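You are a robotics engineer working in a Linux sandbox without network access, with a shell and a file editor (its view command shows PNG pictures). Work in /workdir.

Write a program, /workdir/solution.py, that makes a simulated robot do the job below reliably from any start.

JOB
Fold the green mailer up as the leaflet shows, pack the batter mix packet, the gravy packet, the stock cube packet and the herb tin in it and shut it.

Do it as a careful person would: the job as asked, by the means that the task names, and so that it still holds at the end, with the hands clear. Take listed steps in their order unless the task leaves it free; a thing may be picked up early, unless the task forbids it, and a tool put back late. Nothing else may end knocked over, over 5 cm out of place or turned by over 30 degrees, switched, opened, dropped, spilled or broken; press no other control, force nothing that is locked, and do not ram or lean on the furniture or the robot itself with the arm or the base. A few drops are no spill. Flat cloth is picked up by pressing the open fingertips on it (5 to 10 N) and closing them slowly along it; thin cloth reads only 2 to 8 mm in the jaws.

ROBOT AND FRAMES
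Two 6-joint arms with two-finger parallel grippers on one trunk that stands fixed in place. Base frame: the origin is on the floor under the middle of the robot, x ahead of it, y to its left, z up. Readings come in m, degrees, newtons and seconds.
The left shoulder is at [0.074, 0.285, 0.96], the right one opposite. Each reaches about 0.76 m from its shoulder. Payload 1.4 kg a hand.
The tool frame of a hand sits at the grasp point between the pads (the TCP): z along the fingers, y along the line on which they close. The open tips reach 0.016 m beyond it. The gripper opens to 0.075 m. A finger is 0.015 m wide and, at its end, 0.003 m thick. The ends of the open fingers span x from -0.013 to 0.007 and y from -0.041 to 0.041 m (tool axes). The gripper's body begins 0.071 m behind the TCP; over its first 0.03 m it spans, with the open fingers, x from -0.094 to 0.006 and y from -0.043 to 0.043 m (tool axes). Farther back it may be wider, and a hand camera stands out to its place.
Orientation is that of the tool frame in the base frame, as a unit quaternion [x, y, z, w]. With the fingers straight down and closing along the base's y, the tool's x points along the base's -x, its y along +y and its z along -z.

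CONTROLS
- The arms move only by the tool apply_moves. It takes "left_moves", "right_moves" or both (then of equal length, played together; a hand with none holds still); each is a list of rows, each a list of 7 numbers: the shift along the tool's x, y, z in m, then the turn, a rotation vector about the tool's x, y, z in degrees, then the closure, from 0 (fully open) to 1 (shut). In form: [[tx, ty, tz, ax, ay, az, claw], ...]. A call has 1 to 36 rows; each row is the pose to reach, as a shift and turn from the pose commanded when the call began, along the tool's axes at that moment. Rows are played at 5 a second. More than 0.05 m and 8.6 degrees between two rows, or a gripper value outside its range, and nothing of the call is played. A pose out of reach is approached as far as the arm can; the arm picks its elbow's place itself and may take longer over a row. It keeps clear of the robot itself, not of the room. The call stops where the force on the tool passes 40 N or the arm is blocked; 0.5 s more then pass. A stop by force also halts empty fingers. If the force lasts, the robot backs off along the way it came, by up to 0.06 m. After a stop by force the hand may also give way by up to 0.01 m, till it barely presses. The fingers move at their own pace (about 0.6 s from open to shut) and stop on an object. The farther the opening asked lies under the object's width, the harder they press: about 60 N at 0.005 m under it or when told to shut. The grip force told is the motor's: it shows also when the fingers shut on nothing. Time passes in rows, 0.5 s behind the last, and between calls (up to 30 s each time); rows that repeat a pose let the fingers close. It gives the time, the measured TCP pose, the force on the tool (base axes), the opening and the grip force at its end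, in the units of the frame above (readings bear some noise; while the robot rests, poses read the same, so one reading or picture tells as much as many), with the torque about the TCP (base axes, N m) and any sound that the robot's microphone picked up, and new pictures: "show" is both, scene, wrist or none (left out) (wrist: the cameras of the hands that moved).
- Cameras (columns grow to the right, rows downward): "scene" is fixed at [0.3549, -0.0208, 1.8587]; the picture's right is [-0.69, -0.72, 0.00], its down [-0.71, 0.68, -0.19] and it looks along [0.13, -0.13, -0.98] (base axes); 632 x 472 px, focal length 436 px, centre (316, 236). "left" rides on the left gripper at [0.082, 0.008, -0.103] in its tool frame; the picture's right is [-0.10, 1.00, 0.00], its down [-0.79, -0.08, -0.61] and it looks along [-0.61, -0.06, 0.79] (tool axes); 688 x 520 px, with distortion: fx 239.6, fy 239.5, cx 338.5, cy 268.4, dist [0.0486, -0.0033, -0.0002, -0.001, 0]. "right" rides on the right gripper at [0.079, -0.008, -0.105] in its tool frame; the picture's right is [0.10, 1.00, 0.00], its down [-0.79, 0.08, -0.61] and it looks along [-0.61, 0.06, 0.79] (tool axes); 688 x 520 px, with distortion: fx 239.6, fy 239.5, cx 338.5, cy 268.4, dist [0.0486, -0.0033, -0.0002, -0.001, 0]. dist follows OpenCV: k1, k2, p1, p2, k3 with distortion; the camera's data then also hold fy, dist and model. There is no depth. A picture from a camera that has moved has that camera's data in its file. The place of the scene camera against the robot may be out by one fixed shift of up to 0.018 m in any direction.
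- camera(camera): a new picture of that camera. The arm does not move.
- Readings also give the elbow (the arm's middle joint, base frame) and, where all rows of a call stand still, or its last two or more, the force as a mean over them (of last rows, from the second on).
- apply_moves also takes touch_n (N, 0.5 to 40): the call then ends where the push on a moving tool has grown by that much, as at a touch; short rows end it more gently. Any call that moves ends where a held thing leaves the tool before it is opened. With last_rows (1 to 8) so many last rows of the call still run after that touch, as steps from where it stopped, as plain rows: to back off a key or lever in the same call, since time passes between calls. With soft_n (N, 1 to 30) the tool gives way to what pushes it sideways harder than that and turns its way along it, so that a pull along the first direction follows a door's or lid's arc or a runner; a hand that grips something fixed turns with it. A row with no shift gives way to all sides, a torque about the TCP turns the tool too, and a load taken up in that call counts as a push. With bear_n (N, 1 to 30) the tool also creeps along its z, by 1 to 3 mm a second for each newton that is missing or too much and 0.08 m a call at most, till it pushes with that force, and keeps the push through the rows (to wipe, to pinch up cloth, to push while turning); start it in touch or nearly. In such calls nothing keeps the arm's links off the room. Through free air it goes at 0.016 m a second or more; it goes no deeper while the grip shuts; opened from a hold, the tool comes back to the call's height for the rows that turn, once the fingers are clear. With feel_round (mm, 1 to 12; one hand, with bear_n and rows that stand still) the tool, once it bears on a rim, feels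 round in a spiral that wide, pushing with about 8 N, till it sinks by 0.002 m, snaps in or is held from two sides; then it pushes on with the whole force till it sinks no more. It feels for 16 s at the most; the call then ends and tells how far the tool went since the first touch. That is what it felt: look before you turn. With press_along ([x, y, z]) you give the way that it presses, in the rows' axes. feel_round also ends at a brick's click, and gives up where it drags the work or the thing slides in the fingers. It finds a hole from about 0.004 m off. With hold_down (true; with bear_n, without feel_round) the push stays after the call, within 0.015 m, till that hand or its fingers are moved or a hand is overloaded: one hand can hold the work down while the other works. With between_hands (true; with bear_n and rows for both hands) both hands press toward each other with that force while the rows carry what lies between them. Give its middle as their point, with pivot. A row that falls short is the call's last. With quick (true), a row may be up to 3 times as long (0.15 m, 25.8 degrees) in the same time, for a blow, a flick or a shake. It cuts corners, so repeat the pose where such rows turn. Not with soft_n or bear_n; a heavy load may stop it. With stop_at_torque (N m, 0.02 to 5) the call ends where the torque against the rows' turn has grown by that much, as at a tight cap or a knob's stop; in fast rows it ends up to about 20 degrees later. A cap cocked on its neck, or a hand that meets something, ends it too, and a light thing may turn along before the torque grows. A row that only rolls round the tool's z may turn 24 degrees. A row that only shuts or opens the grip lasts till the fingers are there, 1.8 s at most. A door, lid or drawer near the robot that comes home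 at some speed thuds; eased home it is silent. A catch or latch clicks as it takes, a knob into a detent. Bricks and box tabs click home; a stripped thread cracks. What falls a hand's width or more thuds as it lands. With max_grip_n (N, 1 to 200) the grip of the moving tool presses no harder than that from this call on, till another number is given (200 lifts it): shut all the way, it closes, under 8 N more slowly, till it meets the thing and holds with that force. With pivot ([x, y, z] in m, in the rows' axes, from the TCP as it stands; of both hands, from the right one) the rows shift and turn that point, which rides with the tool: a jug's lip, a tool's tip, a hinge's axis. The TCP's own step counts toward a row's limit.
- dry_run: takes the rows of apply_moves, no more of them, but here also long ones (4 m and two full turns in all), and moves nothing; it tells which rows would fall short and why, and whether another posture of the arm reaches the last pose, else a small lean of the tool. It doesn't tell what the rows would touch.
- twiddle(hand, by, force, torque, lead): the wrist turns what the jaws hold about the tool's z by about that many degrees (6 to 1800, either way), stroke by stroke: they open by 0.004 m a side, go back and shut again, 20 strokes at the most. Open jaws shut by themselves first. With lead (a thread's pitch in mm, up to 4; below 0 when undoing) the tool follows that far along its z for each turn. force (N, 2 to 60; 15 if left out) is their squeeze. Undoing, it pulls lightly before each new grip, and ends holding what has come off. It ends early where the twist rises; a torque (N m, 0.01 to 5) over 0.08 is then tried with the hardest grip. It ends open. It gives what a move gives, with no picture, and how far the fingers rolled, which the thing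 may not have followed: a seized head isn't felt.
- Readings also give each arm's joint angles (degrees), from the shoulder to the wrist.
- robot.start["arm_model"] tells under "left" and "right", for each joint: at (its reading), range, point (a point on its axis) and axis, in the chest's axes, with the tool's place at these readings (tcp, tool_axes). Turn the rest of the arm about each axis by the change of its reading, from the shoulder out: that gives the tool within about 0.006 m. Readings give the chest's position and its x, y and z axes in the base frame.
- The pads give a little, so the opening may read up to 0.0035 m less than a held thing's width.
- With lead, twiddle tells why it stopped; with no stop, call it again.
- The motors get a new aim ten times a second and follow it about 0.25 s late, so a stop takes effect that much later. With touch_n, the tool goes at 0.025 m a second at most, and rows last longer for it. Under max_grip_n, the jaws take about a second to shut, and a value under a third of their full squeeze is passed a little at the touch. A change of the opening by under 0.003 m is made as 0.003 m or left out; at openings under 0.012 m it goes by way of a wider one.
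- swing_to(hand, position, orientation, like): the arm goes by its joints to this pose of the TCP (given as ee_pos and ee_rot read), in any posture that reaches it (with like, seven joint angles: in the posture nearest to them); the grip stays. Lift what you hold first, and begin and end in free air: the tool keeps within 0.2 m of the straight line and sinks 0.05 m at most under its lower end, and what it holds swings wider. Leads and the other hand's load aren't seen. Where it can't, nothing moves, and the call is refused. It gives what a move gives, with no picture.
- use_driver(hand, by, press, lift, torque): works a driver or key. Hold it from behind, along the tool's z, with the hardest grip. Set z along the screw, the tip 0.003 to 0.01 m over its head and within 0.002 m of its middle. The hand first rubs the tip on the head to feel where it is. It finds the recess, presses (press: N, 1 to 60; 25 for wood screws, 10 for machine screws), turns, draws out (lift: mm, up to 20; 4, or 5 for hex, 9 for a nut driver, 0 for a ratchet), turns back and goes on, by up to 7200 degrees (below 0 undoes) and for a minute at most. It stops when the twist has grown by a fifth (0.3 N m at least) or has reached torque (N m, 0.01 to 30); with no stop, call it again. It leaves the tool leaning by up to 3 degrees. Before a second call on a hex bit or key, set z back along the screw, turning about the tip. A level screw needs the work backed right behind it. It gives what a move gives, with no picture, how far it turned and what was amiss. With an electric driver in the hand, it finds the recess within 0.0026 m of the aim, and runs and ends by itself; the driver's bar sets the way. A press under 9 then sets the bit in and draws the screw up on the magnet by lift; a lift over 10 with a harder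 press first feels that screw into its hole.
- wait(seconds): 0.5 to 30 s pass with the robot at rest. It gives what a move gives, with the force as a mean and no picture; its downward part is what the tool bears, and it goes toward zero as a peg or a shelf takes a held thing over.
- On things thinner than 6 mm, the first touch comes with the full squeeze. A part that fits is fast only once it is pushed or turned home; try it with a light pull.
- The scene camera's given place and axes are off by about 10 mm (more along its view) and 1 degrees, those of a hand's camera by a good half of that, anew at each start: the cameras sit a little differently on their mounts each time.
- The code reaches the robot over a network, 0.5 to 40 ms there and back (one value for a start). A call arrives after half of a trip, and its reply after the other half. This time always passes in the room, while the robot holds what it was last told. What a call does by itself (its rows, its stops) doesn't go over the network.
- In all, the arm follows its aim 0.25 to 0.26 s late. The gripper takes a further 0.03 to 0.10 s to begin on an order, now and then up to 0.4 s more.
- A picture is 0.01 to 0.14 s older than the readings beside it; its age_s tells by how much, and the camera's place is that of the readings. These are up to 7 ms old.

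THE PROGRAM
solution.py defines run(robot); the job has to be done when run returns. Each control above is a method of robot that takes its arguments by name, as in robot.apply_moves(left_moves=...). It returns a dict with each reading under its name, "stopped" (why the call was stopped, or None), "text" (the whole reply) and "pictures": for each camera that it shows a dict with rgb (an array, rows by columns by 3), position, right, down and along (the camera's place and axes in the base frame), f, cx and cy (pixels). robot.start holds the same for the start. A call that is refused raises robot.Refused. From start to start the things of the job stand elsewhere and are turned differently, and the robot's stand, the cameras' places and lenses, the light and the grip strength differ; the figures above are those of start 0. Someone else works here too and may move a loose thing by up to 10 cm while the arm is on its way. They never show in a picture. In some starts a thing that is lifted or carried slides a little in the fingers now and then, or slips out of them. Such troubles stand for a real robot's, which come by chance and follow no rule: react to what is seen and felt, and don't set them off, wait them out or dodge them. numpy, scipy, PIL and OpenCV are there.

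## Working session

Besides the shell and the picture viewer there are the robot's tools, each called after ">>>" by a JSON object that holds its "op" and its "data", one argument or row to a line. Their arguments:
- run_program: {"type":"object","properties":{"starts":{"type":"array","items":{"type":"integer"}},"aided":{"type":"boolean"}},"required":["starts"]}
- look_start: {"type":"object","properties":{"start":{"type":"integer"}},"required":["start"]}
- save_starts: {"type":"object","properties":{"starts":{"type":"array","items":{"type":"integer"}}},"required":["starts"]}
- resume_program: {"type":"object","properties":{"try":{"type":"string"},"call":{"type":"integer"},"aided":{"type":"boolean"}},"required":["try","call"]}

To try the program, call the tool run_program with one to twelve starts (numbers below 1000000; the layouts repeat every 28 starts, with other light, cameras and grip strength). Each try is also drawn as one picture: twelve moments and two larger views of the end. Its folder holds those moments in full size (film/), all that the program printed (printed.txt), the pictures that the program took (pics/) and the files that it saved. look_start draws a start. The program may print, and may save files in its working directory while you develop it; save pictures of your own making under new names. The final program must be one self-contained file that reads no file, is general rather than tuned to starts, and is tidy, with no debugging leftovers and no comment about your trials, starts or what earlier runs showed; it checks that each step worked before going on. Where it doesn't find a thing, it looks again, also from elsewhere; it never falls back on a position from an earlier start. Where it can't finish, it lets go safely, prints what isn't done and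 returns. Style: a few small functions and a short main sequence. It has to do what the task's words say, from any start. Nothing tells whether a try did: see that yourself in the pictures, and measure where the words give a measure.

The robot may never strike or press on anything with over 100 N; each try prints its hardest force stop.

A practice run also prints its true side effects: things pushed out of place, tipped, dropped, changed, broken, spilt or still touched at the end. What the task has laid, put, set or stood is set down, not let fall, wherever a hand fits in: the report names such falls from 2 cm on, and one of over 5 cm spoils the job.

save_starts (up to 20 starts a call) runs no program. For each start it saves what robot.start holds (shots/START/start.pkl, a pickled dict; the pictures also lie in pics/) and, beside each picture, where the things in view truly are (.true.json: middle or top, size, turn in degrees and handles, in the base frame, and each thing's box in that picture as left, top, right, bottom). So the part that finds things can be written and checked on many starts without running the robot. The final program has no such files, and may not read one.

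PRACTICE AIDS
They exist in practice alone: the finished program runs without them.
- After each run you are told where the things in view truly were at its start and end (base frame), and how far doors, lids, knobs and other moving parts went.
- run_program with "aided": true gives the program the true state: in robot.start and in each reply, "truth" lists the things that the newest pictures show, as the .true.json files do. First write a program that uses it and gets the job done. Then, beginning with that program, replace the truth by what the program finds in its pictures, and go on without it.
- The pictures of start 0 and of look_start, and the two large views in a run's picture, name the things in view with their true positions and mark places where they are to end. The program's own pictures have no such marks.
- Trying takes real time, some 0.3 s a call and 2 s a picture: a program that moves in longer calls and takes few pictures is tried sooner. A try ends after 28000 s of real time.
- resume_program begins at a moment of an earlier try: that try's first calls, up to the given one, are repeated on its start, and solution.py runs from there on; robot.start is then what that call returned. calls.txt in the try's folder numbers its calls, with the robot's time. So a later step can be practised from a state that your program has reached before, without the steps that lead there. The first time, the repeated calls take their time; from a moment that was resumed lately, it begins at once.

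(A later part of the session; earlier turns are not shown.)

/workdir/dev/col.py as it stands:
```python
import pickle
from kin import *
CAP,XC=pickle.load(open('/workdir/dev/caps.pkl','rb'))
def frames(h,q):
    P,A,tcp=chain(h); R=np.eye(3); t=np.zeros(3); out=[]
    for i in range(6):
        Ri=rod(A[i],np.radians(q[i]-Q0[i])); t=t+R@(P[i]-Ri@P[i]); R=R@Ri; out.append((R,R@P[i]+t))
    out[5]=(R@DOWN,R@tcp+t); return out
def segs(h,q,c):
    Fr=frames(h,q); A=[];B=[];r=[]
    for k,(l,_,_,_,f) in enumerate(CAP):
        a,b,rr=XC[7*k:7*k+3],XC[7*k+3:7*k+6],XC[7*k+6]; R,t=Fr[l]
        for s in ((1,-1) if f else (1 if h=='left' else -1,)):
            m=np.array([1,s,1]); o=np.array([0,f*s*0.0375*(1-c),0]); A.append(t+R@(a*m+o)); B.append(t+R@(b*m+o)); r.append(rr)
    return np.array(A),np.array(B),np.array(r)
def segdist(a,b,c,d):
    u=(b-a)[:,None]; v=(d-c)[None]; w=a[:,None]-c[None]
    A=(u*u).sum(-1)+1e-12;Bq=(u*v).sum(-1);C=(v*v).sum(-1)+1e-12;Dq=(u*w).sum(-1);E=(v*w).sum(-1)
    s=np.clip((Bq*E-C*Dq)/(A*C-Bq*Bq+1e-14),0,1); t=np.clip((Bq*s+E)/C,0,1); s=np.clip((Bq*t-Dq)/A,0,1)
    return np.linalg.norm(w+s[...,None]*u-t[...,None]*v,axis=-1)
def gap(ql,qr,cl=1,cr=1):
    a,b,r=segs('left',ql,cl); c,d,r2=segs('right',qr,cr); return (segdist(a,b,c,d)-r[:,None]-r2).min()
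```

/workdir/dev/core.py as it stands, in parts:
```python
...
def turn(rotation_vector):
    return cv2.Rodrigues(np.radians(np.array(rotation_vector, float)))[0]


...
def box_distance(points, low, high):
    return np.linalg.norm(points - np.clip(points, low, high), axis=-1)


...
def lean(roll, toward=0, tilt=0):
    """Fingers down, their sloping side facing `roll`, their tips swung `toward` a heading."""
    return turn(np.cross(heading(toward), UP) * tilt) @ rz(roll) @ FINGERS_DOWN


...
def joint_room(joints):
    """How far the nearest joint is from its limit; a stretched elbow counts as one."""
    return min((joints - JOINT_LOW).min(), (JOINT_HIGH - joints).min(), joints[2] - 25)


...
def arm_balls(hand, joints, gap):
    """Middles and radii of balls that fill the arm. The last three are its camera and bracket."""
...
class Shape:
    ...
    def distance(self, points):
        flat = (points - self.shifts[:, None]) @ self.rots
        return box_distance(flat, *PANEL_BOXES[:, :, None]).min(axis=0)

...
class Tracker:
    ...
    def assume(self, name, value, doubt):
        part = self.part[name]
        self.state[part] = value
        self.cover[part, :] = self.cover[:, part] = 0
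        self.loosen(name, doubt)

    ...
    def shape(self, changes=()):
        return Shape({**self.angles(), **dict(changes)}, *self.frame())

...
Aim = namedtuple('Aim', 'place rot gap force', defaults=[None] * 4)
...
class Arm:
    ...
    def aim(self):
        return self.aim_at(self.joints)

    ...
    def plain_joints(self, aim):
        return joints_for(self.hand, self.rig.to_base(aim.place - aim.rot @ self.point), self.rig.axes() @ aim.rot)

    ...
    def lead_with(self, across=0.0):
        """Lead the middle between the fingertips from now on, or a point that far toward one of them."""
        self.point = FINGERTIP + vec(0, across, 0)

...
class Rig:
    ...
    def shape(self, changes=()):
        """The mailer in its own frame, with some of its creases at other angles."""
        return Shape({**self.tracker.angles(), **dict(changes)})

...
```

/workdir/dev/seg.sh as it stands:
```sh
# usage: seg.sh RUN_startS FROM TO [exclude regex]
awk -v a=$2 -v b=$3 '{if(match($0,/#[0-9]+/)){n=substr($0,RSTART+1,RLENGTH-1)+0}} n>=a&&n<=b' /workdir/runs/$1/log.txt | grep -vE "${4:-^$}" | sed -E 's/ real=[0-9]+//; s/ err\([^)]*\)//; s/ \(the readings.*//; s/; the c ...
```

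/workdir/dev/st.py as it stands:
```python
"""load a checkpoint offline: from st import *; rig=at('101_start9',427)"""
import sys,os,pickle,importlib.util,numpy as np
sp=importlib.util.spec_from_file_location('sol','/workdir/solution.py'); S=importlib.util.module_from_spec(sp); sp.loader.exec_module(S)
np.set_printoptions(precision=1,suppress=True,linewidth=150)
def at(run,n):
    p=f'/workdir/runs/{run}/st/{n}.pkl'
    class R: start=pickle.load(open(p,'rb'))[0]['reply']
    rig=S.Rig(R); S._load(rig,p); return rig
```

>>> {"op": "run_program", "data": {
  "starts": [101,111,68,21,35,109,74,88],
  "aided": true
}}

```text
start 101: the program ran to its end; ended at 61 s after 45 calls; force stops 0; side effects: none; picture: runs/124_start101/film.png
truly, at the start (base frame, m): green mailer middle [0.301, 0.131, 0.741], turned -76.0 degrees; batter mix packet middle [0.6, -0.206, 0.755], turned -87.0 degrees; green mailer inside top [0.304, 0.132, 0.743], turned -76.0 degrees; gravy packet middle [0.526, -0.206, 0.754], turned -92.0 degrees; stock cube packet middle [0.452, -0.206, 0.753], turned -88.0 degrees; herb tin middle [0.378, -0.206, 0.754], turned -93.0 degrees; green mailer right front ear middle [0.238, -0.023, 0.741], turned to -0.0 degrees (shut 90.0, open 0.0); green mailer right outer wall middle [0.335, -0.005, 0.741], turned to 0.0 degrees (shut 90.0, open 0.0); green mailer front wall middle [0.205, 0.107, 0.741], turned to 0.0 degrees (shut 90.0, open 0.0); green mailer right wall top middle [0.343, -0.04, 0.741], turned to 0.0 degrees (shut 90.0, open 0.0); green mailer right inner wall middle [0.352, -0.075, 0.741], turned to 0.0 degrees (shut 90.0, open 0.0); small steel tray middle [0.492, -0.206, 0.746], turned -90.0 degrees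; green mailer right back ear middle [0.428, 0.024, 0.741], turned to 0.0 degrees (shut 90.0, open 0.0); green mailer back wall middle [0.397, 0.155, 0.741], turned to -0.0 degrees (shut 90.0, open 0.0); green mailer left front ear middle [0.173, 0.239, 0.741], turned to -0.0 degrees (shut 90.0, open 0.0); green mailer left outer wall middle [0.266, 0.268, 0.741], turned to 0.0 degrees (shut 90.0, open 0.0)
truly, at the end (base frame, m): green mailer middle [0.343, 0.186, 0.742], turned -85.0 degrees; batter mix packet middle [0.6, -0.206, 0.755], turned -87.0 degrees; green mailer inside top [0.347, 0.186, 0.743], turned -85.0 degrees; gravy packet middle [0.526, -0.206, 0.754], turned -92.0 degrees; stock cube packet middle [0.452, -0.206, 0.753], turned -88.0 degrees; green mailer right inner wall middle [0.362, -0.026, 0.742], turned to -0.0 degrees (shut 90.0, open 0.0); green mailer right wall top middle [0.359, 0.01, 0.742], turned to 0.0 degrees (shut 90.0, open 0.0); green mailer left wall top middle [0.328, 0.362, 0.742], turned to 0.1 degrees (shut 90.0, open 0.0); green mailer left inner wall middle [0.325, 0.397, 0.742], turned to 0.0 degrees (shut 90.0, open 0.0); green mailer left outer wall middle [0.331, 0.326, 0.741], turned to -0.0 degrees (shut 90.0, open 0.0); green mailer right outer wall middle [0.356, 0.045, 0.741], turned to -0.0 degrees (shut 90.0, open 0.0); green mailer right front ear middle [0.258, 0.043, 0.742], turned to 0.0 degrees (shut 90.0, open 0.0); green mailer left back ear middle [0.429, 0.329, 0.742], turned to 0.0 degrees (shut 90.0, open 0.0); green mailer left front ear middle [0.234, 0.312, 0.742], turned to 0.0 degrees (shut 90.0, open 0.0); green mailer right back ear middle [0.453, 0.06, 0.742], turned to 0.0 degrees (shut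 90.0, open 0.0); green mailer left lid wing middle [0.53, 0.324, 0.742], turned to 0.0 degrees (shut 90.0, open 0.0)
truly, parts that move: green mailer right front ear turns from 90 (shut) to 0 (open) degrees: -0 at the start, -0 to -0 on the way, 0 at the end; green mailer right outer wall turns from 90 (shut) to 0 (open) degrees: 0 at the start, 0 to 0 on the way, -0 at the end; green mailer front wall turns from 90 (shut) to 0 (open) degrees: 0 at the start, 0 to 0 on the way, 0 at the end; green mailer right wall top turns from 90 (shut) to 0 (open) degrees: 0 at the start, 0 to 0 on the way, 0 at the end; green mailer right inner wall turns from 90 (shut) to 0 (open) degrees: 0 at the start, 0 to 0 on the way, -0 at the end; green mailer right back ear turns from 90 (shut) to 0 (open) degrees: 0 at the start, 0 to 0 on the way, 0 at the end; green mailer back wall turns from 90 (shut) to 0 (open) degrees: -0 at the start, -0 to -0 on the way, 0 at the end; green mailer left front ear turns from 90 (shut) to 0 (open) degrees: -0 at the start, -0 to -0 on the way, 0 at the end
== #45 raise_front 0 t=61 real=100

start 111: the program ran to its end; ended at 91 s after 71 calls; force stops 0; side effects: none; picture: runs/124_start111/film.png
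truly, at the start (base frame, m): green mailer middle [0.372, 0.143, 0.741], turned -79.0 degrees; batter mix packet middle [0.325, -0.185, 0.755], turned -17.0 degrees; green mailer inside top [0.376, 0.144, 0.743], turned -79.0 degrees; gravy packet middle [0.299, -0.254, 0.754], turned -22.0 degrees; stock cube packet middle [0.274, -0.324, 0.753], turned -18.0 degrees; herb tin middle [0.248, -0.393, 0.754], turned -23.0 degrees; green mailer right front ear middle [0.301, -0.007, 0.741], turned to -0.0 degrees (shut 90.0, open 0.0); small steel tray middle [0.287, -0.286, 0.746], turned -20.0 degrees; green mailer front wall middle [0.275, 0.125, 0.741], turned to 0.0 degrees (shut 90.0, open 0.0); green mailer right outer wall middle [0.398, 0.005, 0.741], turned to 0.0 degrees (shut 90.0, open 0.0); green mailer right wall top middle [0.405, -0.03, 0.741], turned to 0.0 degrees (shut 90.0, open 0.0); green mailer right inner wall middle [0.411, -0.065, 0.741], turned to 0.0 degrees (shut 90.0, open 0.0); green mailer left front ear middle [0.251, 0.258, 0.741], turned to -0.0 degrees (shut 90.0, open 0.0); green mailer right back ear middle [0.493, 0.029, 0.741], turned to 0.0 degrees (shut 90.0, open 0.0); green mailer back wall middle [0.469, 0.162, 0.741], turned to -0.0 degrees (shut 90.0, open 0.0); green mailer left outer wall middle [0.346, 0.282, 0.741], turned to 0.0 degrees (shut 90.0, open 0.0)
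truly, at the end (base frame, m): green mailer middle [0.371, 0.158, 0.742], turned -80.0 degrees; batter mix packet middle [0.325, -0.185, 0.755], turned -17.0 degrees; green mailer inside top [0.375, 0.159, 0.743], turned -80.0 degrees; gravy packet middle [0.299, -0.254, 0.754], turned -22.0 degrees; stock cube packet middle [0.274, -0.324, 0.753], turned -18.0 degrees; herb tin middle [0.248, -0.393, 0.754], turned -23.0 degrees; green mailer right wall top middle [0.403, -0.016, 0.742], turned to 0.1 degrees (shut 90.0, open 0.0); green mailer right inner wall middle [0.409, -0.051, 0.742], turned to -0.0 degrees (shut 90.0, open 0.0); green mailer right front ear middle [0.299, 0.008, 0.742], turned to 0.0 degrees (shut 90.0, open 0.0); green mailer right outer wall middle [0.397, 0.019, 0.741], turned to -0.0 degrees (shut 90.0, open 0.0); green mailer left wall top middle [0.339, 0.332, 0.742], turned to 0.0 degrees (shut 90.0, open 0.0); green mailer left inner wall middle [0.332, 0.367, 0.742], turned to -0.0 degrees (shut 90.0, open 0.0); green mailer left outer wall middle [0.345, 0.297, 0.742], turned to 0.0 degrees (shut 90.0, open 0.0); green mailer left back ear middle [0.443, 0.308, 0.742], turned to 0.0 degrees (shut 90.0, open 0.0); green mailer right back ear middle [0.492, 0.043, 0.742], turned to 0.0 degrees (shut 90.0, open 0.0); green mailer left front ear middle [0.25, 0.273, 0.742], turned to 0.0 degrees (shut 90.0, open 0.0)
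truly, parts that move: green mailer right front ear turns from 90 (shut) to 0 (open) degrees: -0 at the start, -0 to -0 on the way, 0 at the end; green mailer front wall turns from 90 (shut) to 0 (open) degrees: 0 at the start, 0 to 0 on the way, 0 at the end; green mailer right outer wall turns from 90 (shut) to 0 (open) degrees: 0 at the start, 0 to 0 on the way, -0 at the end; green mailer right wall top turns from 90 (shut) to 0 (open) degrees: 0 at the start, 0 to 0.1 on the way, 0.1 at the end; green mailer right inner wall turns from 90 (shut) to 0 (open) degrees: 0 at the start, 0 to 0 on the way, -0 at the end; green mailer left front ear turns from 90 (shut) to 0 (open) degrees: -0 at the start, -0 to -0 on the way, 0 at the end; green mailer right back ear turns from 90 (shut) to 0 (open) degrees: 0 at the start, 0 to 0 on the way, 0 at the end; green mailer back wall turns from 90 (shut) to 0 (open) degrees: -0 at the start, -0 to -0 on the way, -0 at the end
== #71 slide_blank 2 t=91 real=147

start 68: the program ran to its end; ended at 96 s after 75 calls; force stops 0; side effects: none; picture: runs/124_start68/film.png
truly, at the start (base frame, m): green mailer middle [0.46, 0.295, 0.741], turned -121.0 degrees; batter mix packet middle [0.398, -0.112, 0.755], turned 111.0 degrees; green mailer inside top [0.464, 0.292, 0.743], turned -121.0 degrees; gravy packet middle [0.468, -0.089, 0.754], turned 106.0 degrees; stock cube packet middle [0.539, -0.066, 0.753], turned 110.0 degrees; herb tin middle [0.609, -0.043, 0.754], turned 105.0 degrees; green mailer right front ear middle [0.307, 0.229, 0.741], turned to -0.0 degrees (shut 90.0, open 0.0); green mailer right wall top middle [0.369, 0.143, 0.741], turned to 0.0 degrees (shut 90.0, open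 0.0); green mailer right inner wall middle [0.351, 0.112, 0.741], turned to 0.0 degrees (shut 90.0, open 0.0); green mailer right outer wall middle [0.388, 0.174, 0.741], turned to 0.0 degrees (shut 90.0, open 0.0); green mailer front wall middle [0.375, 0.345, 0.741], turned to 0.0 degrees (shut 90.0, open 0.0); green mailer right back ear middle [0.475, 0.129, 0.741], turned to 0.0 degrees (shut 90.0, open 0.0); green mailer back wall middle [0.545, 0.244, 0.741], turned to -0.0 degrees (shut 90.0, open 0.0); green mailer right lid wing middle [0.568, 0.089, 0.741], turned to 0.0 degrees (shut 90.0, open 0.0); pot stand frame middle [0.605, -0.565, 0.749], turned -90.0 degrees; green mailer left front ear middle [0.446, 0.46, 0.741], turned to -0.0 degrees (shut 90.0, open 0.0)
truly, at the end (base frame, m): green mailer middle [0.402, 0.244, 0.742], turned -104.0 degrees; batter mix packet middle [0.398, -0.112, 0.755], turned 111.0 degrees; green mailer inside top [0.406, 0.243, 0.743], turned -104.0 degrees; gravy packet middle [0.468, -0.089, 0.754], turned 106.0 degrees; stock cube packet middle [0.539, -0.066, 0.753], turned 110.0 degrees; herb tin middle [0.609, -0.044, 0.754], turned 105.0 degrees; green mailer right inner wall middle [0.349, 0.038, 0.742], turned to -0.0 degrees (shut 90.0, open 0.0); green mailer right wall top middle [0.358, 0.072, 0.742], turned to 0.1 degrees (shut 90.0, open 0.0); green mailer right outer wall middle [0.367, 0.107, 0.742], turned to -0.0 degrees (shut 90.0, open 0.0); green mailer left front ear middle [0.341, 0.399, 0.742], turned to 0.0 degrees (shut 90.0, open 0.0); green mailer right front ear middle [0.274, 0.137, 0.742], turned to 0.0 degrees (shut 90.0, open 0.0); green mailer left outer wall middle [0.437, 0.38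, 0.742], turned to -0.0 degrees (shut 90.0, open 0.0); green mailer left wall top middle [0.446, 0.415, 0.742], turned to 0.1 degrees (shut 90.0, open 0.0); green mailer left inner wall middle [0.455, 0.449, 0.742], turned to 0.0 degrees (shut 90.0, open 0.0); green mailer right back ear middle [0.463, 0.089, 0.742], turned to 0.0 degrees (shut 90.0, open 0.0); green mailer front wall middle [0.306, 0.268, 0.742], turned to 0.0 degrees (shut 90.0, open 0.0)
truly, parts that move: green mailer right front ear turns from 90 (shut) to 0 (open) degrees: -0 at the start, -0 to -0 on the way, 0 at the end; green mailer right wall top turns from 90 (shut) to 0 (open) degrees: 0 at the start, 0 to 0.1 on the way, 0.1 at the end; green mailer right inner wall turns from 90 (shut) to 0 (open) degrees: 0 at the start, 0 to 0 on the way, -0 at the end; green mailer right outer wall turns from 90 (shut) to 0 (open) degrees: 0 at the start, 0 to 0 on the way, -0 at the end; green mailer front wall turns from 90 (shut) to 0 (open) degrees: 0 at the start, 0 to 0 on the way, 0 at the end; green mailer right back ear turns from 90 (shut) to 0 (open) degrees: 0 at the start, 0 to 0 on the way, 0 at the end; green mailer back wall turns from 90 (shut) to 0 (open) degrees: -0 at the start, -0 to -0 on the way, -0 at the end; green mailer right lid wing turns from 90 (shut) to 0 (open) degrees: 0 at the start, 0 to 0 on the way, 0 at the end
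== #75 slide_blank 2 t=96 real=166

start 21: the program ran to its end; ended at 92 s after 71 calls; force stops 0; side effects: none; picture: runs/124_start21/film.png
truly, at the start (base frame, m): green mailer middle [0.414, 0.092, 0.741], turned -101.0 degrees; batter mix packet middle [0.533, -0.244, 0.755], turned -33.0 degrees; green mailer inside top [0.418, 0.091, 0.743], turned -101.0 degrees; gravy packet middle [0.489, -0.304, 0.754], turned -38.0 degrees; stock cube packet middle [0.445, -0.363, 0.753], turned -34.0 degrees; herb tin middle [0.401, -0.423, 0.754], turned -39.0 degrees; green mailer right front ear middle [0.291, -0.021, 0.741], turned to -0.0 degrees (shut 90.0, open 0.0); green mailer front wall middle [0.317, 0.112, 0.741], turned to 0.0 degrees (shut 90.0, open 0.0); green mailer right outer wall middle [0.386, -0.046, 0.741], turned to 0.0 degrees (shut 90.0, open 0.0); green mailer right wall top middle [0.378, -0.081, 0.741], turned to 0.0 degrees (shut 90.0, open 0.0); green mailer right inner wall middle [0.371, -0.116, 0.741], turned to 0.0 degrees (shut 90.0, open 0.0); green mailer right back ear middle [0.483, -0.06, 0.741], turned to 0.0 degrees (shut 90.0, open 0.0); small steel tray middle [0.469, -0.331, 0.746], turned -36.0 degrees; green mailer left front ear middle [0.345, 0.243, 0.741], turned to -0.0 degrees (shut 90.0, open 0.0); green mailer back wall middle [0.511, 0.072, 0.741], turned to -0.0 degrees (shut 90.0, open 0.0); green mailer left outer wall middle [0.442, 0.23, 0.741], turned to 0.0 degrees (shut 90.0, open 0.0)
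truly, at the end (base frame, m): green mailer middle [0.387, 0.162, 0.742], turned -93.0 degrees; batter mix packet middle [0.533, -0.244, 0.755], turned -33.0 degrees; green mailer inside top [0.391, 0.162, 0.743], turned -93.0 degrees; gravy packet middle [0.489, -0.304, 0.754], turned -38.0 degrees; stock cube packet middle [0.445, -0.363, 0.753], turned -34.0 degrees; herb tin middle [0.401, -0.423, 0.754], turned -39.0 degrees; green mailer right wall top middle [0.377, -0.014, 0.742], turned to 0.1 degrees (shut 90.0, open 0.0); green mailer right inner wall middle [0.375, -0.049, 0.742], turned to -0.0 degrees (shut 90.0, open 0.0); green mailer right outer wall middle [0.379, 0.022, 0.742], turned to -0.0 degrees (shut 90.0, open 0.0); green mailer right front ear middle [0.282, 0.033, 0.742], turned to 0.0 degrees (shut 90.0, open 0.0); green mailer left inner wall middle [0.399, 0.374, 0.742], turned to 0.0 degrees (shut 90.0, open 0.0); green mailer left wall top middle [0.397, 0.339, 0.742], turned to 0.1 degrees (shut 90.0, open 0.0); green mailer left outer wall middle [0.395, 0.303, 0.742], turned to 0.0 degrees (shut 90.0, open 0.0); green mailer left front ear middle [0.297, 0.303, 0.742], turned to 0.0 degrees (shut 90.0, open 0.0); green mailer right back ear middle [0.477, 0.022, 0.742], turned to 0.0 degrees (shut 90.0, open 0.0); green mailer left back ear middle [0.492, 0.292, 0.742], turned to 0.0 degrees (shut 90.0, open 0.0)
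truly, parts that move: green mailer right front ear turns from 90 (shut) to 0 (open) degrees: -0 at the start, -0 to -0 on the way, 0 at the end; green mailer front wall turns from 90 (shut) to 0 (open) degrees: 0 at the start, 0 to 0 on the way, 0 at the end; green mailer right outer wall turns from 90 (shut) to 0 (open) degrees: 0 at the start, 0 to 0 on the way, -0 at the end; green mailer right wall top turns from 90 (shut) to 0 (open) degrees: 0 at the start, 0 to 0.1 on the way, 0.1 at the end; green mailer right inner wall turns from 90 (shut) to 0 (open) degrees: 0 at the start, 0 to 0 on the way, -0 at the end; green mailer right back ear turns from 90 (shut) to 0 (open) degrees: 0 at the start, 0 to 0 on the way, 0 at the end; green mailer left front ear turns from 90 (shut) to 0 (open) degrees: -0 at the start, -0 to -0 on the way, 0 at the end; green mailer back wall turns from 90 (shut) to 0 (open) degrees: -0 at the start, -0 to -0 on the way, -0 at the end
== #71 slide_blank 2 t=92 real=149

start 35: the program ran to its end; ended at 102 s after 76 calls; force stops 0; side effects: none; picture: runs/124_start35/film.png
truly, at the start (base frame, m): green mailer middle [0.45, 0.272, 0.741], turned -142.0 degrees; batter mix packet middle [0.659, -0.172, 0.755], turned -89.0 degrees; green mailer inside top [0.453, 0.269, 0.743], turned -142.0 degrees; gravy packet middle [0.585, -0.169, 0.754], turned -94.0 degrees; stock cube packet middle [0.511, -0.167, 0.753], turned -90.0 degrees; herb tin middle [0.437, -0.164, 0.754], turned -95.0 degrees; green mailer right inner wall middle [0.283, 0.142, 0.741], turned to 0.0 degrees (shut 90.0, open 0.0); green mailer right wall top middle [0.311, 0.163, 0.741], turned to 0.0 degrees (shut 90.0,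 open 0.0); green mailer right outer wall middle [0.339, 0.185, 0.741], turned to 0.0 degrees (shut 90.0, open 0.0); green mailer right front ear middle [0.284, 0.266, 0.741], turned to -0.0 degrees (shut 90.0, open 0.0); green mailer right back ear middle [0.404, 0.112, 0.741], turned to 0.0 degrees (shut 90.0, open 0.0); pot stand frame middle [0.555, -0.565, 0.749], turned -90.0 degrees; green mailer right lid wing middle [0.477, 0.042, 0.741], turned to 0.0 degrees (shut 90.0, open 0.0); green mailer front wall middle [0.39, 0.35, 0.741], turned to 0.0 degrees (shut 90.0, open 0.0); green mailer back wall middle [0.512, 0.194, 0.741], turned to -0.0 degrees (shut 90.0, open 0.0); dark slat middle [0.655, -0.535, 0.749], turned -88.0 degrees
truly, at the end (base frame, m): green mailer middle [0.396, 0.181, 0.742], turned -104.0 degrees; batter mix packet middle [0.659, -0.172, 0.755], turned -89.0 degrees; green mailer inside top [0.4, 0.18, 0.743], turned -104.0 degrees; gravy packet middle [0.585, -0.169, 0.754], turned -94.0 degrees; stock cube packet middle [0.511, -0.167, 0.753], turned -90.0 degrees; herb tin middle [0.437, -0.164, 0.754], turned -95.0 degrees; green mailer right inner wall middle [0.345, -0.024, 0.742], turned to -0.0 degrees (shut 90.0, open 0.0); green mailer right wall top middle [0.353, 0.01, 0.742], turned to 0.1 degrees (shut 90.0, open 0.0); green mailer right outer wall middle [0.362, 0.045, 0.742], turned to -0.0 degrees (shut 90.0, open 0.0); green mailer left front ear middle [0.335, 0.336, 0.742], turned to 0.0 degrees (shut 90.0, open 0.0); green mailer left outer wall middle [0.431, 0.318, 0.742], turned to -0.0 degrees (shut 90.0, open 0.0); green mailer left wall top middle [0.44, 0.353, 0.742], turned to 0.1 degrees (shut 90.0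, open 0.0); green mailer left inner wall middle [0.448, 0.387, 0.742], turned to 0.0 degrees (shut 90.0, open 0.0); green mailer right front ear middle [0.269, 0.074, 0.742], turned to 0.0 degrees (shut 90.0, open 0.0); green mailer right back ear middle [0.458, 0.027, 0.742], turned to 0.0 degrees (shut 90.0, open 0.0); green mailer front wall middle [0.301, 0.205, 0.742], turned to 0.0 degrees (shut 90.0, open 0.0)
truly, parts that move: green mailer right inner wall turns from 90 (shut) to 0 (open) degrees: 0 at the start, 0 to 0 on the way, -0 at the end; green mailer right wall top turns from 90 (shut) to 0 (open) degrees: 0 at the start, 0 to 0.1 on the way, 0.1 at the end; green mailer right outer wall turns from 90 (shut) to 0 (open) degrees: 0 at the start, 0 to 0 on the way, -0 at the end; green mailer right front ear turns from 90 (shut) to 0 (open) degrees: -0 at the start, -0 to -0 on the way, 0 at the end; green mailer right back ear turns from 90 (shut) to 0 (open) degrees: 0 at the start, 0 to 0 on the way, 0 at the end; green mailer right lid wing turns from 90 (shut) to 0 (open) degrees: 0 at the start, 0 to 0 on the way, 0 at the end; green mailer front wall turns from 90 (shut) to 0 (open) degrees: 0 at the start, 0 to 0 on the way, 0 at the end; green mailer back wall turns from 90 (shut) to 0 (open) degrees: -0 at the start, -0 to -0 on the way, -0 at the end
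== #76 slide_blank 2 t=101 real=176

start 109: the program ran to its end; ended at 95 s after 71 calls; force stops 0; side effects: none; picture: runs/124_start109/film.png
truly, at the start (base frame, m): green mailer middle [0.461, 0.276, 0.741], turned -84.0 degrees; batter mix packet middle [0.385, -0.156, 0.755], turned 80.0 degrees; green mailer inside top [0.465, 0.276, 0.743], turned -84.0 degrees; gravy packet middle [0.457, -0.172, 0.754], turned 75.0 degrees; stock cube packet middle [0.529, -0.188, 0.753], turned 79.0 degrees; herb tin middle [0.602, -0.204, 0.754], turned 74.0 degrees; green mailer right front ear middle [0.378, 0.131, 0.741], turned to -0.0 degrees (shut 90.0, open 0.0); green mailer front wall middle [0.362, 0.265, 0.741], turned to 0.0 degrees (shut 90.0, open 0.0); green mailer right outer wall middle [0.476, 0.136, 0.741], turned to 0.0 degrees (shut 90.0, open 0.0); green mailer right wall top middle [0.479, 0.1, 0.741], turned to 0.0 degrees (shut 90.0, open 0.0); green mailer right inner wall middle [0.483, 0.065, 0.741], turned to 0.0 degrees (shut 90.0, open 0.0); green mailer right back ear middle [0.572, 0.152, 0.741], turned to 0.0 degrees (shut 90.0, open 0.0); green mailer left front ear middle [0.349, 0.4, 0.741], turned to -0.0 degrees (shut 90.0, open 0.0); green mailer back wall middle [0.559, 0.286, 0.741], turned to -0.0 degrees (shut 90.0, open 0.0); green mailer left outer wall middle [0.446, 0.416, 0.741], turned to 0.0 degrees (shut 90.0, open 0.0); green mailer left wall top middle [0.442, 0.452, 0.741], turned to 0.0 degrees (shut 90.0, open 0.0)
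truly, at the end (base frame, m): green mailer middle [0.39, 0.198, 0.742], turned -89.0 degrees; batter mix packet middle [0.385, -0.156, 0.755], turned 80.0 degrees; green mailer inside top [0.394, 0.198, 0.743], turned -89.0 degrees; gravy packet middle [0.457, -0.172, 0.754], turned 75.0 degrees; stock cube packet middle [0.529, -0.188, 0.753], turned 79.0 degrees; herb tin middle [0.602, -0.204, 0.754], turned 74.0 degrees; green mailer right inner wall middle [0.392, -0.015, 0.742], turned to -0.0 degrees (shut 90.0, open 0.0); green mailer right wall top middle [0.392, 0.021, 0.742], turned to 0.1 degrees (shut 90.0, open 0.0); green mailer right front ear middle [0.294, 0.062, 0.742], turned to 0.0 degrees (shut 90.0, open 0.0); green mailer right outer wall middle [0.392, 0.057, 0.742], turned to -0.0 degrees (shut 90.0, open 0.0); green mailer left wall top middle [0.388, 0.374, 0.742], turned to 0.1 degrees (shut 90.0, open 0.0); green mailer left outer wall middle [0.389, 0.339, 0.742], turned to -0.0 degrees (shut 90.0, open 0.0); green mailer left inner wall middle [0.388, 0.41, 0.742], turned to -0.0 degrees (shut 90.0, open 0.0); green mailer left front ear middle [0.291, 0.331, 0.742], turned to 0.0 degrees (shut 90.0, open 0.0); green mailer left back ear middle [0.486, 0.334, 0.742], turned to 0.0 degrees (shut 90.0, open 0.0); green mailer right back ear middle [0.489, 0.064, 0.742], turned to 0.0 degrees (shut 90.0, open 0.0)
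truly, parts that move: green mailer right front ear turns from 90 (shut) to 0 (open) degrees: -0 at the start, -0 to -0 on the way, 0 at the end; green mailer front wall turns from 90 (shut) to 0 (open) degrees: 0 at the start, 0 to 0 on the way, 0 at the end; green mailer right outer wall turns from 90 (shut) to 0 (open) degrees: 0 at the start, 0 to 0 on the way, -0 at the end; green mailer right wall top turns from 90 (shut) to 0 (open) degrees: 0 at the start, 0 to 0.1 on the way, 0.1 at the end; green mailer right inner wall turns from 90 (shut) to 0 (open) degrees: 0 at the start, 0 to 0 on the way, -0 at the end; green mailer right back ear turns from 90 (shut) to 0 (open) degrees: 0 at the start, 0 to 0 on the way, 0 at the end; green mailer left front ear turns from 90 (shut) to 0 (open) degrees: -0 at the start, -0 to -0 on the way, 0 at the end; green mailer back wall turns from 90 (shut) to 0 (open) degrees: -0 at the start, -0 to -0 on the way, -0 at the end
== #71 slide_blank 2 t=95 real=158

start 74: the program ran to its end; ended at 87 s after 67 calls; force stops 0; side effects: none; picture: runs/124_start74/film.png
truly, at the start (base frame, m): green mailer middle [0.372, 0.208, 0.741], turned -85.0 degrees; batter mix packet middle [0.574, -0.131, 0.755], turned -86.0 degrees; green mailer inside top [0.376, 0.209, 0.743], turned -85.0 degrees; gravy packet middle [0.5, -0.132, 0.754], turned -91.0 degrees; stock cube packet middle [0.426, -0.133, 0.753], turned -87.0 degrees; herb tin middle [0.352, -0.134, 0.754], turned -92.0 degrees; green mailer front wall middle [0.274, 0.199, 0.741], turned to 0.0 degrees (shut 90.0, open 0.0); green mailer right front ear middle [0.287, 0.065, 0.741], turned to -0.0 degrees (shut 90.0, open 0.0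); green mailer right outer wall middle [0.385, 0.068, 0.741], turned to 0.0 degrees (shut 90.0, open 0.0); green mailer left front ear middle [0.263, 0.334, 0.741], turned to -0.0 degrees (shut 90.0, open 0.0); green mailer right wall top middle [0.388, 0.032, 0.741], turned to 0.0 degrees (shut 90.0, open 0.0); green mailer back wall middle [0.471, 0.217, 0.741], turned to -0.0 degrees (shut 90.0, open 0.0); green mailer left outer wall middle [0.36, 0.349, 0.741], turned to 0.0 degrees (shut 90.0, open 0.0); green mailer right inner wall middle [0.391, -0.003, 0.741], turned to 0.0 degrees (shut 90.0, open 0.0); green mailer right back ear middle [0.482, 0.083, 0.741], turned to 0.0 degrees (shut 90.0, open 0.0); green mailer left wall top middle [0.356, 0.384, 0.741], turned to 0.0 degrees (shut 90.0, open 0.0)
truly, at the end (base frame, m): green mailer middle [0.372, 0.208, 0.742], turned -85.0 degrees; batter mix packet middle [0.574, -0.131, 0.755], turned -86.0 degrees; green mailer inside top [0.376, 0.208, 0.743], turned -85.0 degrees; gravy packet middle [0.5, -0.132, 0.754], turned -91.0 degrees; stock cube packet middle [0.426, -0.133, 0.753], turned -87.0 degrees; green mailer right inner wall middle [0.391, -0.003, 0.742], turned to -0.0 degrees (shut 90.0, open 0.0); green mailer right wall top middle [0.387, 0.032, 0.742], turned to 0.1 degrees (shut 90.0, open 0.0); green mailer right front ear middle [0.286, 0.065, 0.742], turned to 0.0 degrees (shut 90.0, open 0.0); green mailer left wall top middle [0.356, 0.384, 0.742], turned to 0.1 degrees (shut 90.0, open 0.0); green mailer left inner wall middle [0.353, 0.419, 0.742], turned to -0.0 degrees (shut 90.0, open 0.0); green mailer right outer wall middle [0.384, 0.068, 0.742], turned to -0.0 degrees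 (shut 90.0, open 0.0); green mailer left outer wall middle [0.359, 0.349, 0.742], turned to -0.0 degrees (shut 90.0, open 0.0); green mailer left back ear middle [0.457, 0.351, 0.742], turned to 0.0 degrees (shut 90.0, open 0.0); green mailer left front ear middle [0.263, 0.334, 0.742], turned to 0.0 degrees (shut 90.0, open 0.0); green mailer right back ear middle [0.481, 0.082, 0.742], turned to 0.0 degrees (shut 90.0, open 0.0); small steel tray middle [0.466, -0.132, 0.746], turned -89.0 degrees
truly, parts that move: green mailer front wall turns from 90 (shut) to 0 (open) degrees: 0 at the start, 0 to 0 on the way, 0 at the end; green mailer right front ear turns from 90 (shut) to 0 (open) degrees: -0 at the start, -0 to -0 on the way, 0 at the end; green mailer right outer wall turns from 90 (shut) to 0 (open) degrees: 0 at the start, 0 to 0 on the way, -0 at the end; green mailer left front ear turns from 90 (shut) to 0 (open) degrees: -0 at the start, -0 to -0 on the way, 0 at the end; green mailer right wall top turns from 90 (shut) to 0 (open) degrees: 0 at the start, 0 to 0.1 on the way, 0.1 at the end; green mailer back wall turns from 90 (shut) to 0 (open) degrees: -0 at the start, -0 to -0 on the way, -0 at the end; green mailer left outer wall turns from 90 (shut) to 0 (open) degrees: 0 at the start, 0 to 0 on the way, -0 at the end; green mailer right inner wall turns from 90 (shut) to 0 (open) degrees: 0 at the start, 0 to 0 on the way, -0 at the end
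== #67 slide_blank 2 t=87 real=141

start 88: the program ran to its end; ended at 113 s after 90 calls; force stops 0; side effects: none; picture: runs/124_start88/film.png
truly, at the start (base frame, m): green mailer middle [0.298, 0.075, 0.741], turned -42.0 degrees; batter mix packet middle [0.422, -0.267, 0.755], turned 45.0 degrees; green mailer inside top [0.3, 0.078, 0.743], turned -42.0 degrees; gravy packet middle [0.471, -0.322, 0.754], turned 40.0 degrees; stock cube packet middle [0.52, -0.377, 0.753], turned 44.0 degrees; herb tin middle [0.57, -0.432, 0.754], turned 39.0 degrees; green mailer front wall middle [0.232, 0.002, 0.741], turned to 0.0 degrees (shut 90.0, open 0.0); green mailer right front ear middle [0.332, -0.087, 0.741], turned to -0.0 degrees (shut 90.0, open 0.0); green mailer right outer wall middle [0.402, -0.019, 0.741], turned to 0.0 degrees (shut 90.0, open 0.0); green mailer back wall middle [0.364, 0.149, 0.741], turned to -0.0 degrees (shut 90.0, open 0.0); green mailer left front ear middle [0.132, 0.093, 0.741], turned to -0.0 degrees (shut 90.0, open 0.0); green mailer left outer wall middle [0.193, 0.17, 0.741], turned to 0.0 degrees (shut 90.0, open 0.0); green mailer right wall top middle [0.429, -0.043, 0.741], turned to 0.0 degrees (shut 90.0, open 0.0); green mailer right back ear middle [0.463, 0.058, 0.741], turned to 0.0 degrees (shut 90.0, open 0.0); green mailer left wall top middle [0.166, 0.194, 0.741], turned to 0.0 degrees (shut 90.0, open 0.0); green mailer left back ear middle [0.263, 0.238, 0.741], turned to 0.0 degrees (shut 90.0, open 0.0)
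truly, at the end (base frame, m): green mailer middle [0.304, 0.115, 0.742], turned -48.0 degrees; green mailer inside top [0.307, 0.117, 0.743], turned -48.0 degrees; gravy packet middle [0.471, -0.322, 0.754], turned 40.0 degrees; stock cube packet middle [0.52, -0.377, 0.753], turned 44.0 degrees; green mailer right front ear middle [0.322, -0.051, 0.742], turned to 0.0 degrees (shut 90.0, open 0.0); green mailer right outer wall middle [0.398, 0.01, 0.741], turned to -0.0 degrees (shut 90.0, open 0.0); green mailer right wall top middle [0.422, -0.017, 0.742], turned to 0.2 degrees (shut 90.0, open 0.0); green mailer left lid wing middle [0.37, 0.337, 0.742], turned to 0.0 degrees (shut 90.0, open 0.0); green mailer right inner wall middle [0.446, -0.043, 0.742], turned to -0.0 degrees (shut 90.0, open 0.0); green mailer front wall middle [0.231, 0.048, 0.742], turned to 0.0 degrees (shut 90.0, open 0.0); green mailer left back ear middle [0.286, 0.28, 0.742], turned to 0.0 degrees (shut 90.0, open 0.0); green mailer lid middle [0.45, 0.246, 0.741], turned to 0.0 degrees (shut 90.0, open 0.0); green mailer right back ear middle [0.467, 0.08, 0.742], turned to 0.0 degrees (shut 90.0, open 0.0); green mailer tuck flap middle [0.52, 0.309, 0.742], turned to 0.0 degrees (shut 90.0, open 0.0); green mailer back wall middle [0.378, 0.181, 0.742], turned to -0.0 degrees (shut 90.0, open 0.0); green mailer left outer wall middle [0.21, 0.219, 0.742], turned to -0.0 degrees (shut 90.0, open 0.0)
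truly, parts that move: green mailer front wall turns from 90 (shut) to 0 (open) degrees: 0 at the start, 0 to 0 on the way, 0 at the end; green mailer right front ear turns from 90 (shut) to 0 (open) degrees: -0 at the start, -0 to -0 on the way, 0 at the end; green mailer right outer wall turns from 90 (shut) to 0 (open) degrees: 0 at the start, 0 to 0 on the way, -0 at the end; green mailer back wall turns from 90 (shut) to 0 (open) degrees: -0 at the start, -0 to -0 on the way, -0 at the end; green mailer left front ear turns from 90 (shut) to 0 (open) degrees: -0 at the start, -0 to -0 on the way, -0 at the end; green mailer left outer wall turns from 90 (shut) to 0 (open) degrees: 0 at the start, 0 to 0 on the way, -0 at the end; green mailer right wall top turns from 90 (shut) to 0 (open) degrees: 0 at the start, 0 to 0.2 on the way, 0.2 at the end; green mailer right back ear turns from 90 (shut) to 0 (open) degrees: 0 at the start, 0 to 0 on the way, 0 at the end
== #90 slide_blank 2 t=113 real=203
```

```bash
cd /workdir; for d in runs/12[23]_start*; do echo -n "$(basename $d | cut -c10-): "; grep -E "LOOK.* (LW|B)~" $d/log.txt | head -2 | grep -oE "(LW|B)~\S+" | tr '\n' ' '; echo -n '| '; done; echo; bash dev/seg.sh 123_start109 84 160 'press_on|withdraw'
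```

```text
59: LW~19/21 B~26/27 | 63: LW~8/8 LW~25/26 | 65: LW~19/21 B~27/28 | 66: LW~19/20 B~26/27 | 68: LW~6/6 LW~23/25 | 72: LW~19/21 B~28/28 | 74: LW~19/20 B~25/26 | 76: LW~19/20 B~24/26 | 101: | 109: LW~19/21 B~27/27 | 111: | 59: LW~19/21 B~25/26 | 65: LW~19/21 B~27/28 | 66: LW~21/22 B~26/27 | 68: LW~19/21 B~24/25 | 72: LW~18/21 B~28/29 | 74: | 85: LW~19/20 B~28/29 | 86: LW~18/20 B~28/29 | 88: B~-0/-0 B~-0/-0 | 
#84 LOOK sl 0.97 at(389 180 -91) F~24/25
#86 LOOK l 0.88 d(-2 -1 -1)
#88 raise_front l(-27 -134 17) e(2 2 0) F(0 0 2) g75 
#89 raise_front l(-25 -120 18) e(4 5 1) F(1 -8 2) g75 
#99 raise_front l(-27 -19 31) e(3 1 2) F(1 -6 11) g75 F=148 LFe=-29 RFe=-29 
#101 raise_front l(-29 -91 100) e(-1 2 -1) F(0 0 -1) g75 F=86 LFe=-16 RFe=-16 
#108 LOOK slr 0.90 at(389 183 -91) F~86/86 LFe~-14/-16 RFe~-16/-16
== #108 STEP fold the back wall t=160
== #108 raise_back 0 t=160
== #108 lift_lid 0 t=160
== #108 pinch_up_wing 0 t=160
#110 LOOK l 0.95 d(4 -2 -3)
#111 touch_down l(-160 206 8) e(1 -2 -6) F(0 -1 1) g75 
#114 touch_down l(-160 209 1) e(1 1 1) F(0 0 7) g75 
#115 pinch_up_wing l(-103 206 2) e(1 -2 0) F(2 -4 22) g75 
#116 grip l(-105 207 2) e(-2 -1 0) F(1 -3 19) g58 M+(-2 1 1 t0)
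#117 pinch_up_wing l(-96 206 5) e(-2 -2 2) F(-4 -5 20) g51 LW=50 
#118 grip l(-101 206 12) e(-7 -2 9) F(-3 -2 21) g73 LW=21
#119 pinch_up_wing l(-100 209 69) e(-5 1 -3) F(0 0 -1) g75 M+(3 -1 -1 t0) 
#124 LOOK slr 0.90 at(391 182 -91) LW~19/21
#126 LOOK r 0.92 d(0 -3 -3)
#134 LOOK l 0.96 d(0 -2 1)
#135 lift_lid l(-164 165 14) e(1 -5 -8) F(0 -2 1) g75 
#138 lift_lid l(-160 175 4) e(0 0 0) F(1 -2 1) g75 
#141 lift_lid l(-111 211 3) e(-3 -1 -1) F(-1 -3 0) g75 LW=29 
#145 lift_lid l(-108 128 139) e(-3 3 4) F(-4 5 -2) g75 B=61 Lid=9 LW=40 
#147 lift_lid l(-189 185 47) e(-4 2 -5) F(2 -3 0) g75 B=27 LW=22 
#150 LOOK sl 0.93 at(392 183 -91) B~27/27 Lid~1/8
#151 travel<approach l(-176 182 45) e(4 -3 -14) F(-1 1 0) g0 Lid=0 
#152 LOOK l 0.83 d(3 0 0)
#159 raise_back l(-83 187 25) e(-5 2 1) F(-4 2 -2) g0 B=22 LW=58 
```

```bash
cd /workdir/dev; python3 - <<'E'
from st import *
rig=at('123_start109',63); L=rig.left; R=rig.right
V=S.vec
def rep(arm,aim):
    q=arm.plain_joints(aim); m,r=S.arm_balls(arm.hand,q,aim.gap)
    return f"room {S.joint_room(q):.0f} trunk {np.min(S.box_distance(m,*S.TRUNK)-r):.0f} table {np.min((m[:,2]-S.TABLE-r)[list(range(20))+[-1,-2,-3]]):.0f} q {q.round()}"
for spot in ((385,180),(367,255)):
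    rig.tracker.assume('place',[*spot,-90],V(1,1,1)); print(spot)
    for t in (10,0,-10,-20):
        L.lead_with(-20)
        print(' pinch',t,[rep(L,S.Aim(V(-117,-95,0),S.turn([0,a,0])@S.lean(90,90,t),75))[:26] for a in (0,48)])
    for b in (0,-15,-30):
      for tilt in (55,64):
        rot=S.lean(90+b,b,tilt); L.lead_with(-np.sign(rot[2,1])*37.5)
        print(' wedge',b,tilt,[rep(L,S.Aim(V(*p),rot,75))[:26] for p in ((-175,-100,4),(-110,-118,4))],rep(L,S.Aim(V(-100,-90,48),rot,75)))
E
```

```text
(385, 180)
 pinch 10 ['room 29 trunk -18 table 81', 'room 41 trunk -18 table 39']
 pinch 0 ['room 40 trunk 3 table 80 q', 'room 45 trunk 3 table 39 q']
 pinch -10 ['room 51 trunk 24 table 66 ', 'room 33 trunk 24 table 30 ']
 pinch -20 ['room 41 trunk 24 table 50 ', 'room 22 trunk 24 table 19 ']
 wedge 0 55 ['room 25 trunk -1 table 47 ', 'room 40 trunk -20 table 47'] room 34 trunk 8 table 91 q [-21.  34. 119.  54.  40. -34.]
 wedge 0 64 ['room 14 trunk 7 table 33 q', 'room 29 trunk -20 table 33'] room 23 trunk 8 table 77 q [-25.  42. 114.  65.  35. -46.]
 wedge -15 55 ['room 16 trunk 24 table 47 ', 'room 29 trunk 5 table 47 q'] room 20 trunk 24 table 91 q [-17.  40. 109.  68.  46. -47.]
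 wedge -15 64 ['room 4 trunk 24 table 33 q', 'room 18 trunk 9 table 33 q'] room 10 trunk 24 table 77 q [-20.  48. 103.  78.  42. -58.]
 wedge -30 55 ['room 9 trunk 24 table 47 q', 'room 20 trunk 24 table 47 '] room 11 trunk 24 table 91 q [-12.  45. 101.  77.  52. -57.]
 wedge -30 64 ['room -2 trunk 24 table 33 ', 'room 9 trunk 24 table 33 q'] room 0 trunk 24 table 77 q [-14.  53.  94.  88.  50. -66.]
(367, 255)
 pinch 10 ['room 29 trunk -28 table 81', 'room 29 trunk -27 table 39']
 pinch 0 ['room 40 trunk -15 table 80', 'room 40 trunk -15 table 39']
 pinch -10 ['room 50 trunk 9 table 66 q', 'room 44 trunk 9 table 30 q']
 pinch -20 ['room 43 trunk 24 table 50 ', 'room 36 trunk 24 table 19 ']
 wedge 0 55 ['room 12 trunk 24 table 47 ', 'room 25 trunk -10 table 47'] room 19 trunk -8 table 91 q [-35.  40. 110.  69.  48. -51.]
 wedge 0 64 ['room 0 trunk 24 table 33 q', 'room 14 trunk 6 table 33 q'] room 8 trunk 2 table 77 q [-38.  48. 103.  80.  45. -61.]
 wedge -15 55 ['room 5 trunk 24 table 47 q', 'room 18 trunk 13 table 47 '] room 10 trunk 23 table 91 q [-30.  44. 103.  78.  55. -60.]
 wedge -15 64 ['room -6 trunk 24 table 33 ', 'room 7 trunk 24 table 33 q'] room -0 trunk 24 table 77 q [-32.  53.  95.  88.  52. -68.]
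 wedge -30 55 ['room 1 trunk 24 table 47 q', 'room 13 trunk 24 table 47 '] room 4 trunk 24 table 91 q [-25.  48.  98.  84.  62. -68.]
 wedge -30 64 ['room -11 trunk 24 table 33', 'room 2 trunk 24 table 33 q'] room -6 trunk 24 table 77 q [-26.  56.  89.  94.  60. -74.]
```

```bash
cd /workdir/dev; python3 - <<'E'
from st import *
from col import gap
rig=at('123_start109',63); L=rig.left; R=rig.right
V=S.vec
ys,xs=np.nonzero(S.PANEL_MAP>=0); Y=ys/2-140-66.5
print('moments',Y[Y<0].sum()/4e6,Y[Y>0].sum()/4e6)
def rep(arm,aim,ch={}):
    q=arm.plain_joints(aim); m,r=S.arm_balls(arm.hand,q,aim.gap); d=rig.tracker.shape(ch).distance(m)-r
    return f"room {S.joint_room(q):.0f} trunk {np.min((S.box_distance(m,*S.TRUNK)-r)[3:]):.0f} card {np.min(d[list(range(20))+[24,25,26,31,32,33,-1,-2,-3]]):.0f}"
for spot in ((385,180),(360,180),(367,255)):
    rig.tracker.assume('place',[*spot,-90],V(1,1,1)); print(spot)
    L.lead_with(-37.5)
    for t in (25,33,40):
        print(' prop',t,[rep(L,S.Aim(V(*p),S.lean(0,90,t),75)) for p in ((-30,-95,5),(-30,-150,95),(-30,-110,5))])
    for ln in ((90,180,42),(60,135,42),(48,115,39)): print(' rock',ln,[rep(R,S.Aim(V(80,115,z),S.lean(*ln),0)) for z in (3,75)])
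    ql=L.plain_joints(S.Aim(V(-30,-95,5),S.lean(0,90,33),75)); q2=L.plain_joints(S.Aim(V(-30,-95,45),S.lean(0,90,20),75))
    for ln in ((105,178,42),(90,180,42),(60,135,42)):
        a=S.Aim(V(45,-10,3),S.lean(*ln),0); print(' hold',ln,rep(R,a,{'back':28}),[round(gap(q,R.plain_joints(a),0,1)*1000) for q in (ql,q2)])
    print(' hold2',[rep(R,S.Aim(V(22,33,3),S.lean(105,178,42),0),{'back':b}) for b in (0,28,40)])
E
```

```text
moments -7.56871925 7.586188875
(385, 180)
 prop 25 ['room 23 trunk 47 card 32', 'room 24 trunk 10 card 129', 'room 21 trunk 34 card 32']
 prop 33 ['room 17 trunk 21 card 28', 'room 19 trunk -1 card 127', 'room 14 trunk 9 card 29']
 prop 40 ['room 11 trunk -1 card 24', 'room 15 trunk -8 card 125', 'room 9 trunk -13 card 26']
 rock (90, 180, 42) ['room 12 trunk 60 card 22', 'room 9 trunk 75 card 94']
 rock (60, 135, 42) ['room 49 trunk 110 card 26', 'room 49 trunk 130 card 98']
 rock (48, 115, 39) ['room 38 trunk 112 card 30', 'room 38 trunk 131 card 102']
 hold (105, 178, 42) room 59 trunk 89 card 26 [38, 16]
 hold (90, 180, 42) room 58 trunk 88 card 21 [44, 38]
 hold (60, 135, 42) room 38 trunk 44 card 26 [-4, 4]
 hold2 ['room 41 trunk 90 card 26', 'room 41 trunk 90 card 23', 'room 41 trunk 90 card 8']
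(360, 180)
 prop 25 ['room 19 trunk 25 card 32', 'room 22 trunk -9 card 129', 'room 16 trunk 13 card 32']
 prop 33 ['room 13 trunk 1 card 28', 'room 18 trunk -15 card 127', 'room 11 trunk -9 card 29']
 prop 40 ['room 8 trunk -19 card 24', 'room 14 trunk -18 card 125', 'room 6 trunk -26 card 26']
 rock (90, 180, 42) ['room 30 trunk 79 card 22', 'room 28 trunk 96 card 94']
 rock (60, 135, 42) ['room 48 trunk 117 card 26', 'room 48 trunk 138 card 98']
 rock (48, 115, 39) ['room 36 trunk 119 card 30', 'room 36 trunk 138 card 102']
 hold (105, 178, 42) room 61 trunk 64 card 26 [38, 16]
 hold (90, 180, 42) room 59 trunk 63 card 21 [44, 38]
 hold (60, 135, 42) room 36 trunk 19 card 26 [-4, 4]
 hold2 ['room 50 trunk 100 card 26', 'room 50 trunk 100 card 23', 'room 50 trunk 100 card 8']
(367, 255)
 prop 25 ['room 11 trunk 31 card 32', 'room 14 trunk -6 card 129', 'room 8 trunk 19 card 32']
 prop 33 ['room 3 trunk 6 card 28', 'room 9 trunk -15 card 127', 'room 0 trunk -4 card 29']
 prop 40 ['room -3 trunk -15 card 24', 'room 4 trunk -18 card 125', 'room -6 trunk -20 card 26']
 rock (90, 180, 42) ['room -36 trunk 26 card 127', 'room -38 trunk 46 card 204']
 rock (60, 135, 42) ['room 43 trunk 93 card 26', 'room 43 trunk 114 card 98']
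 rock (48, 115, 39) ['room 32 trunk 91 card 30', 'room 32 trunk 110 card 102']
 hold (105, 178, 42) room 46 trunk 71 card 26 [38, 16]
 hold (90, 180, 42) room 46 trunk 70 card 21 [44, 38]
 hold (60, 135, 42) room 33 trunk 26 card 26 [-4, 4]
 hold2 ['room 17 trunk 59 card 26', 'room 17 trunk 59 card 23', 'room 17 trunk 59 card 8']
```

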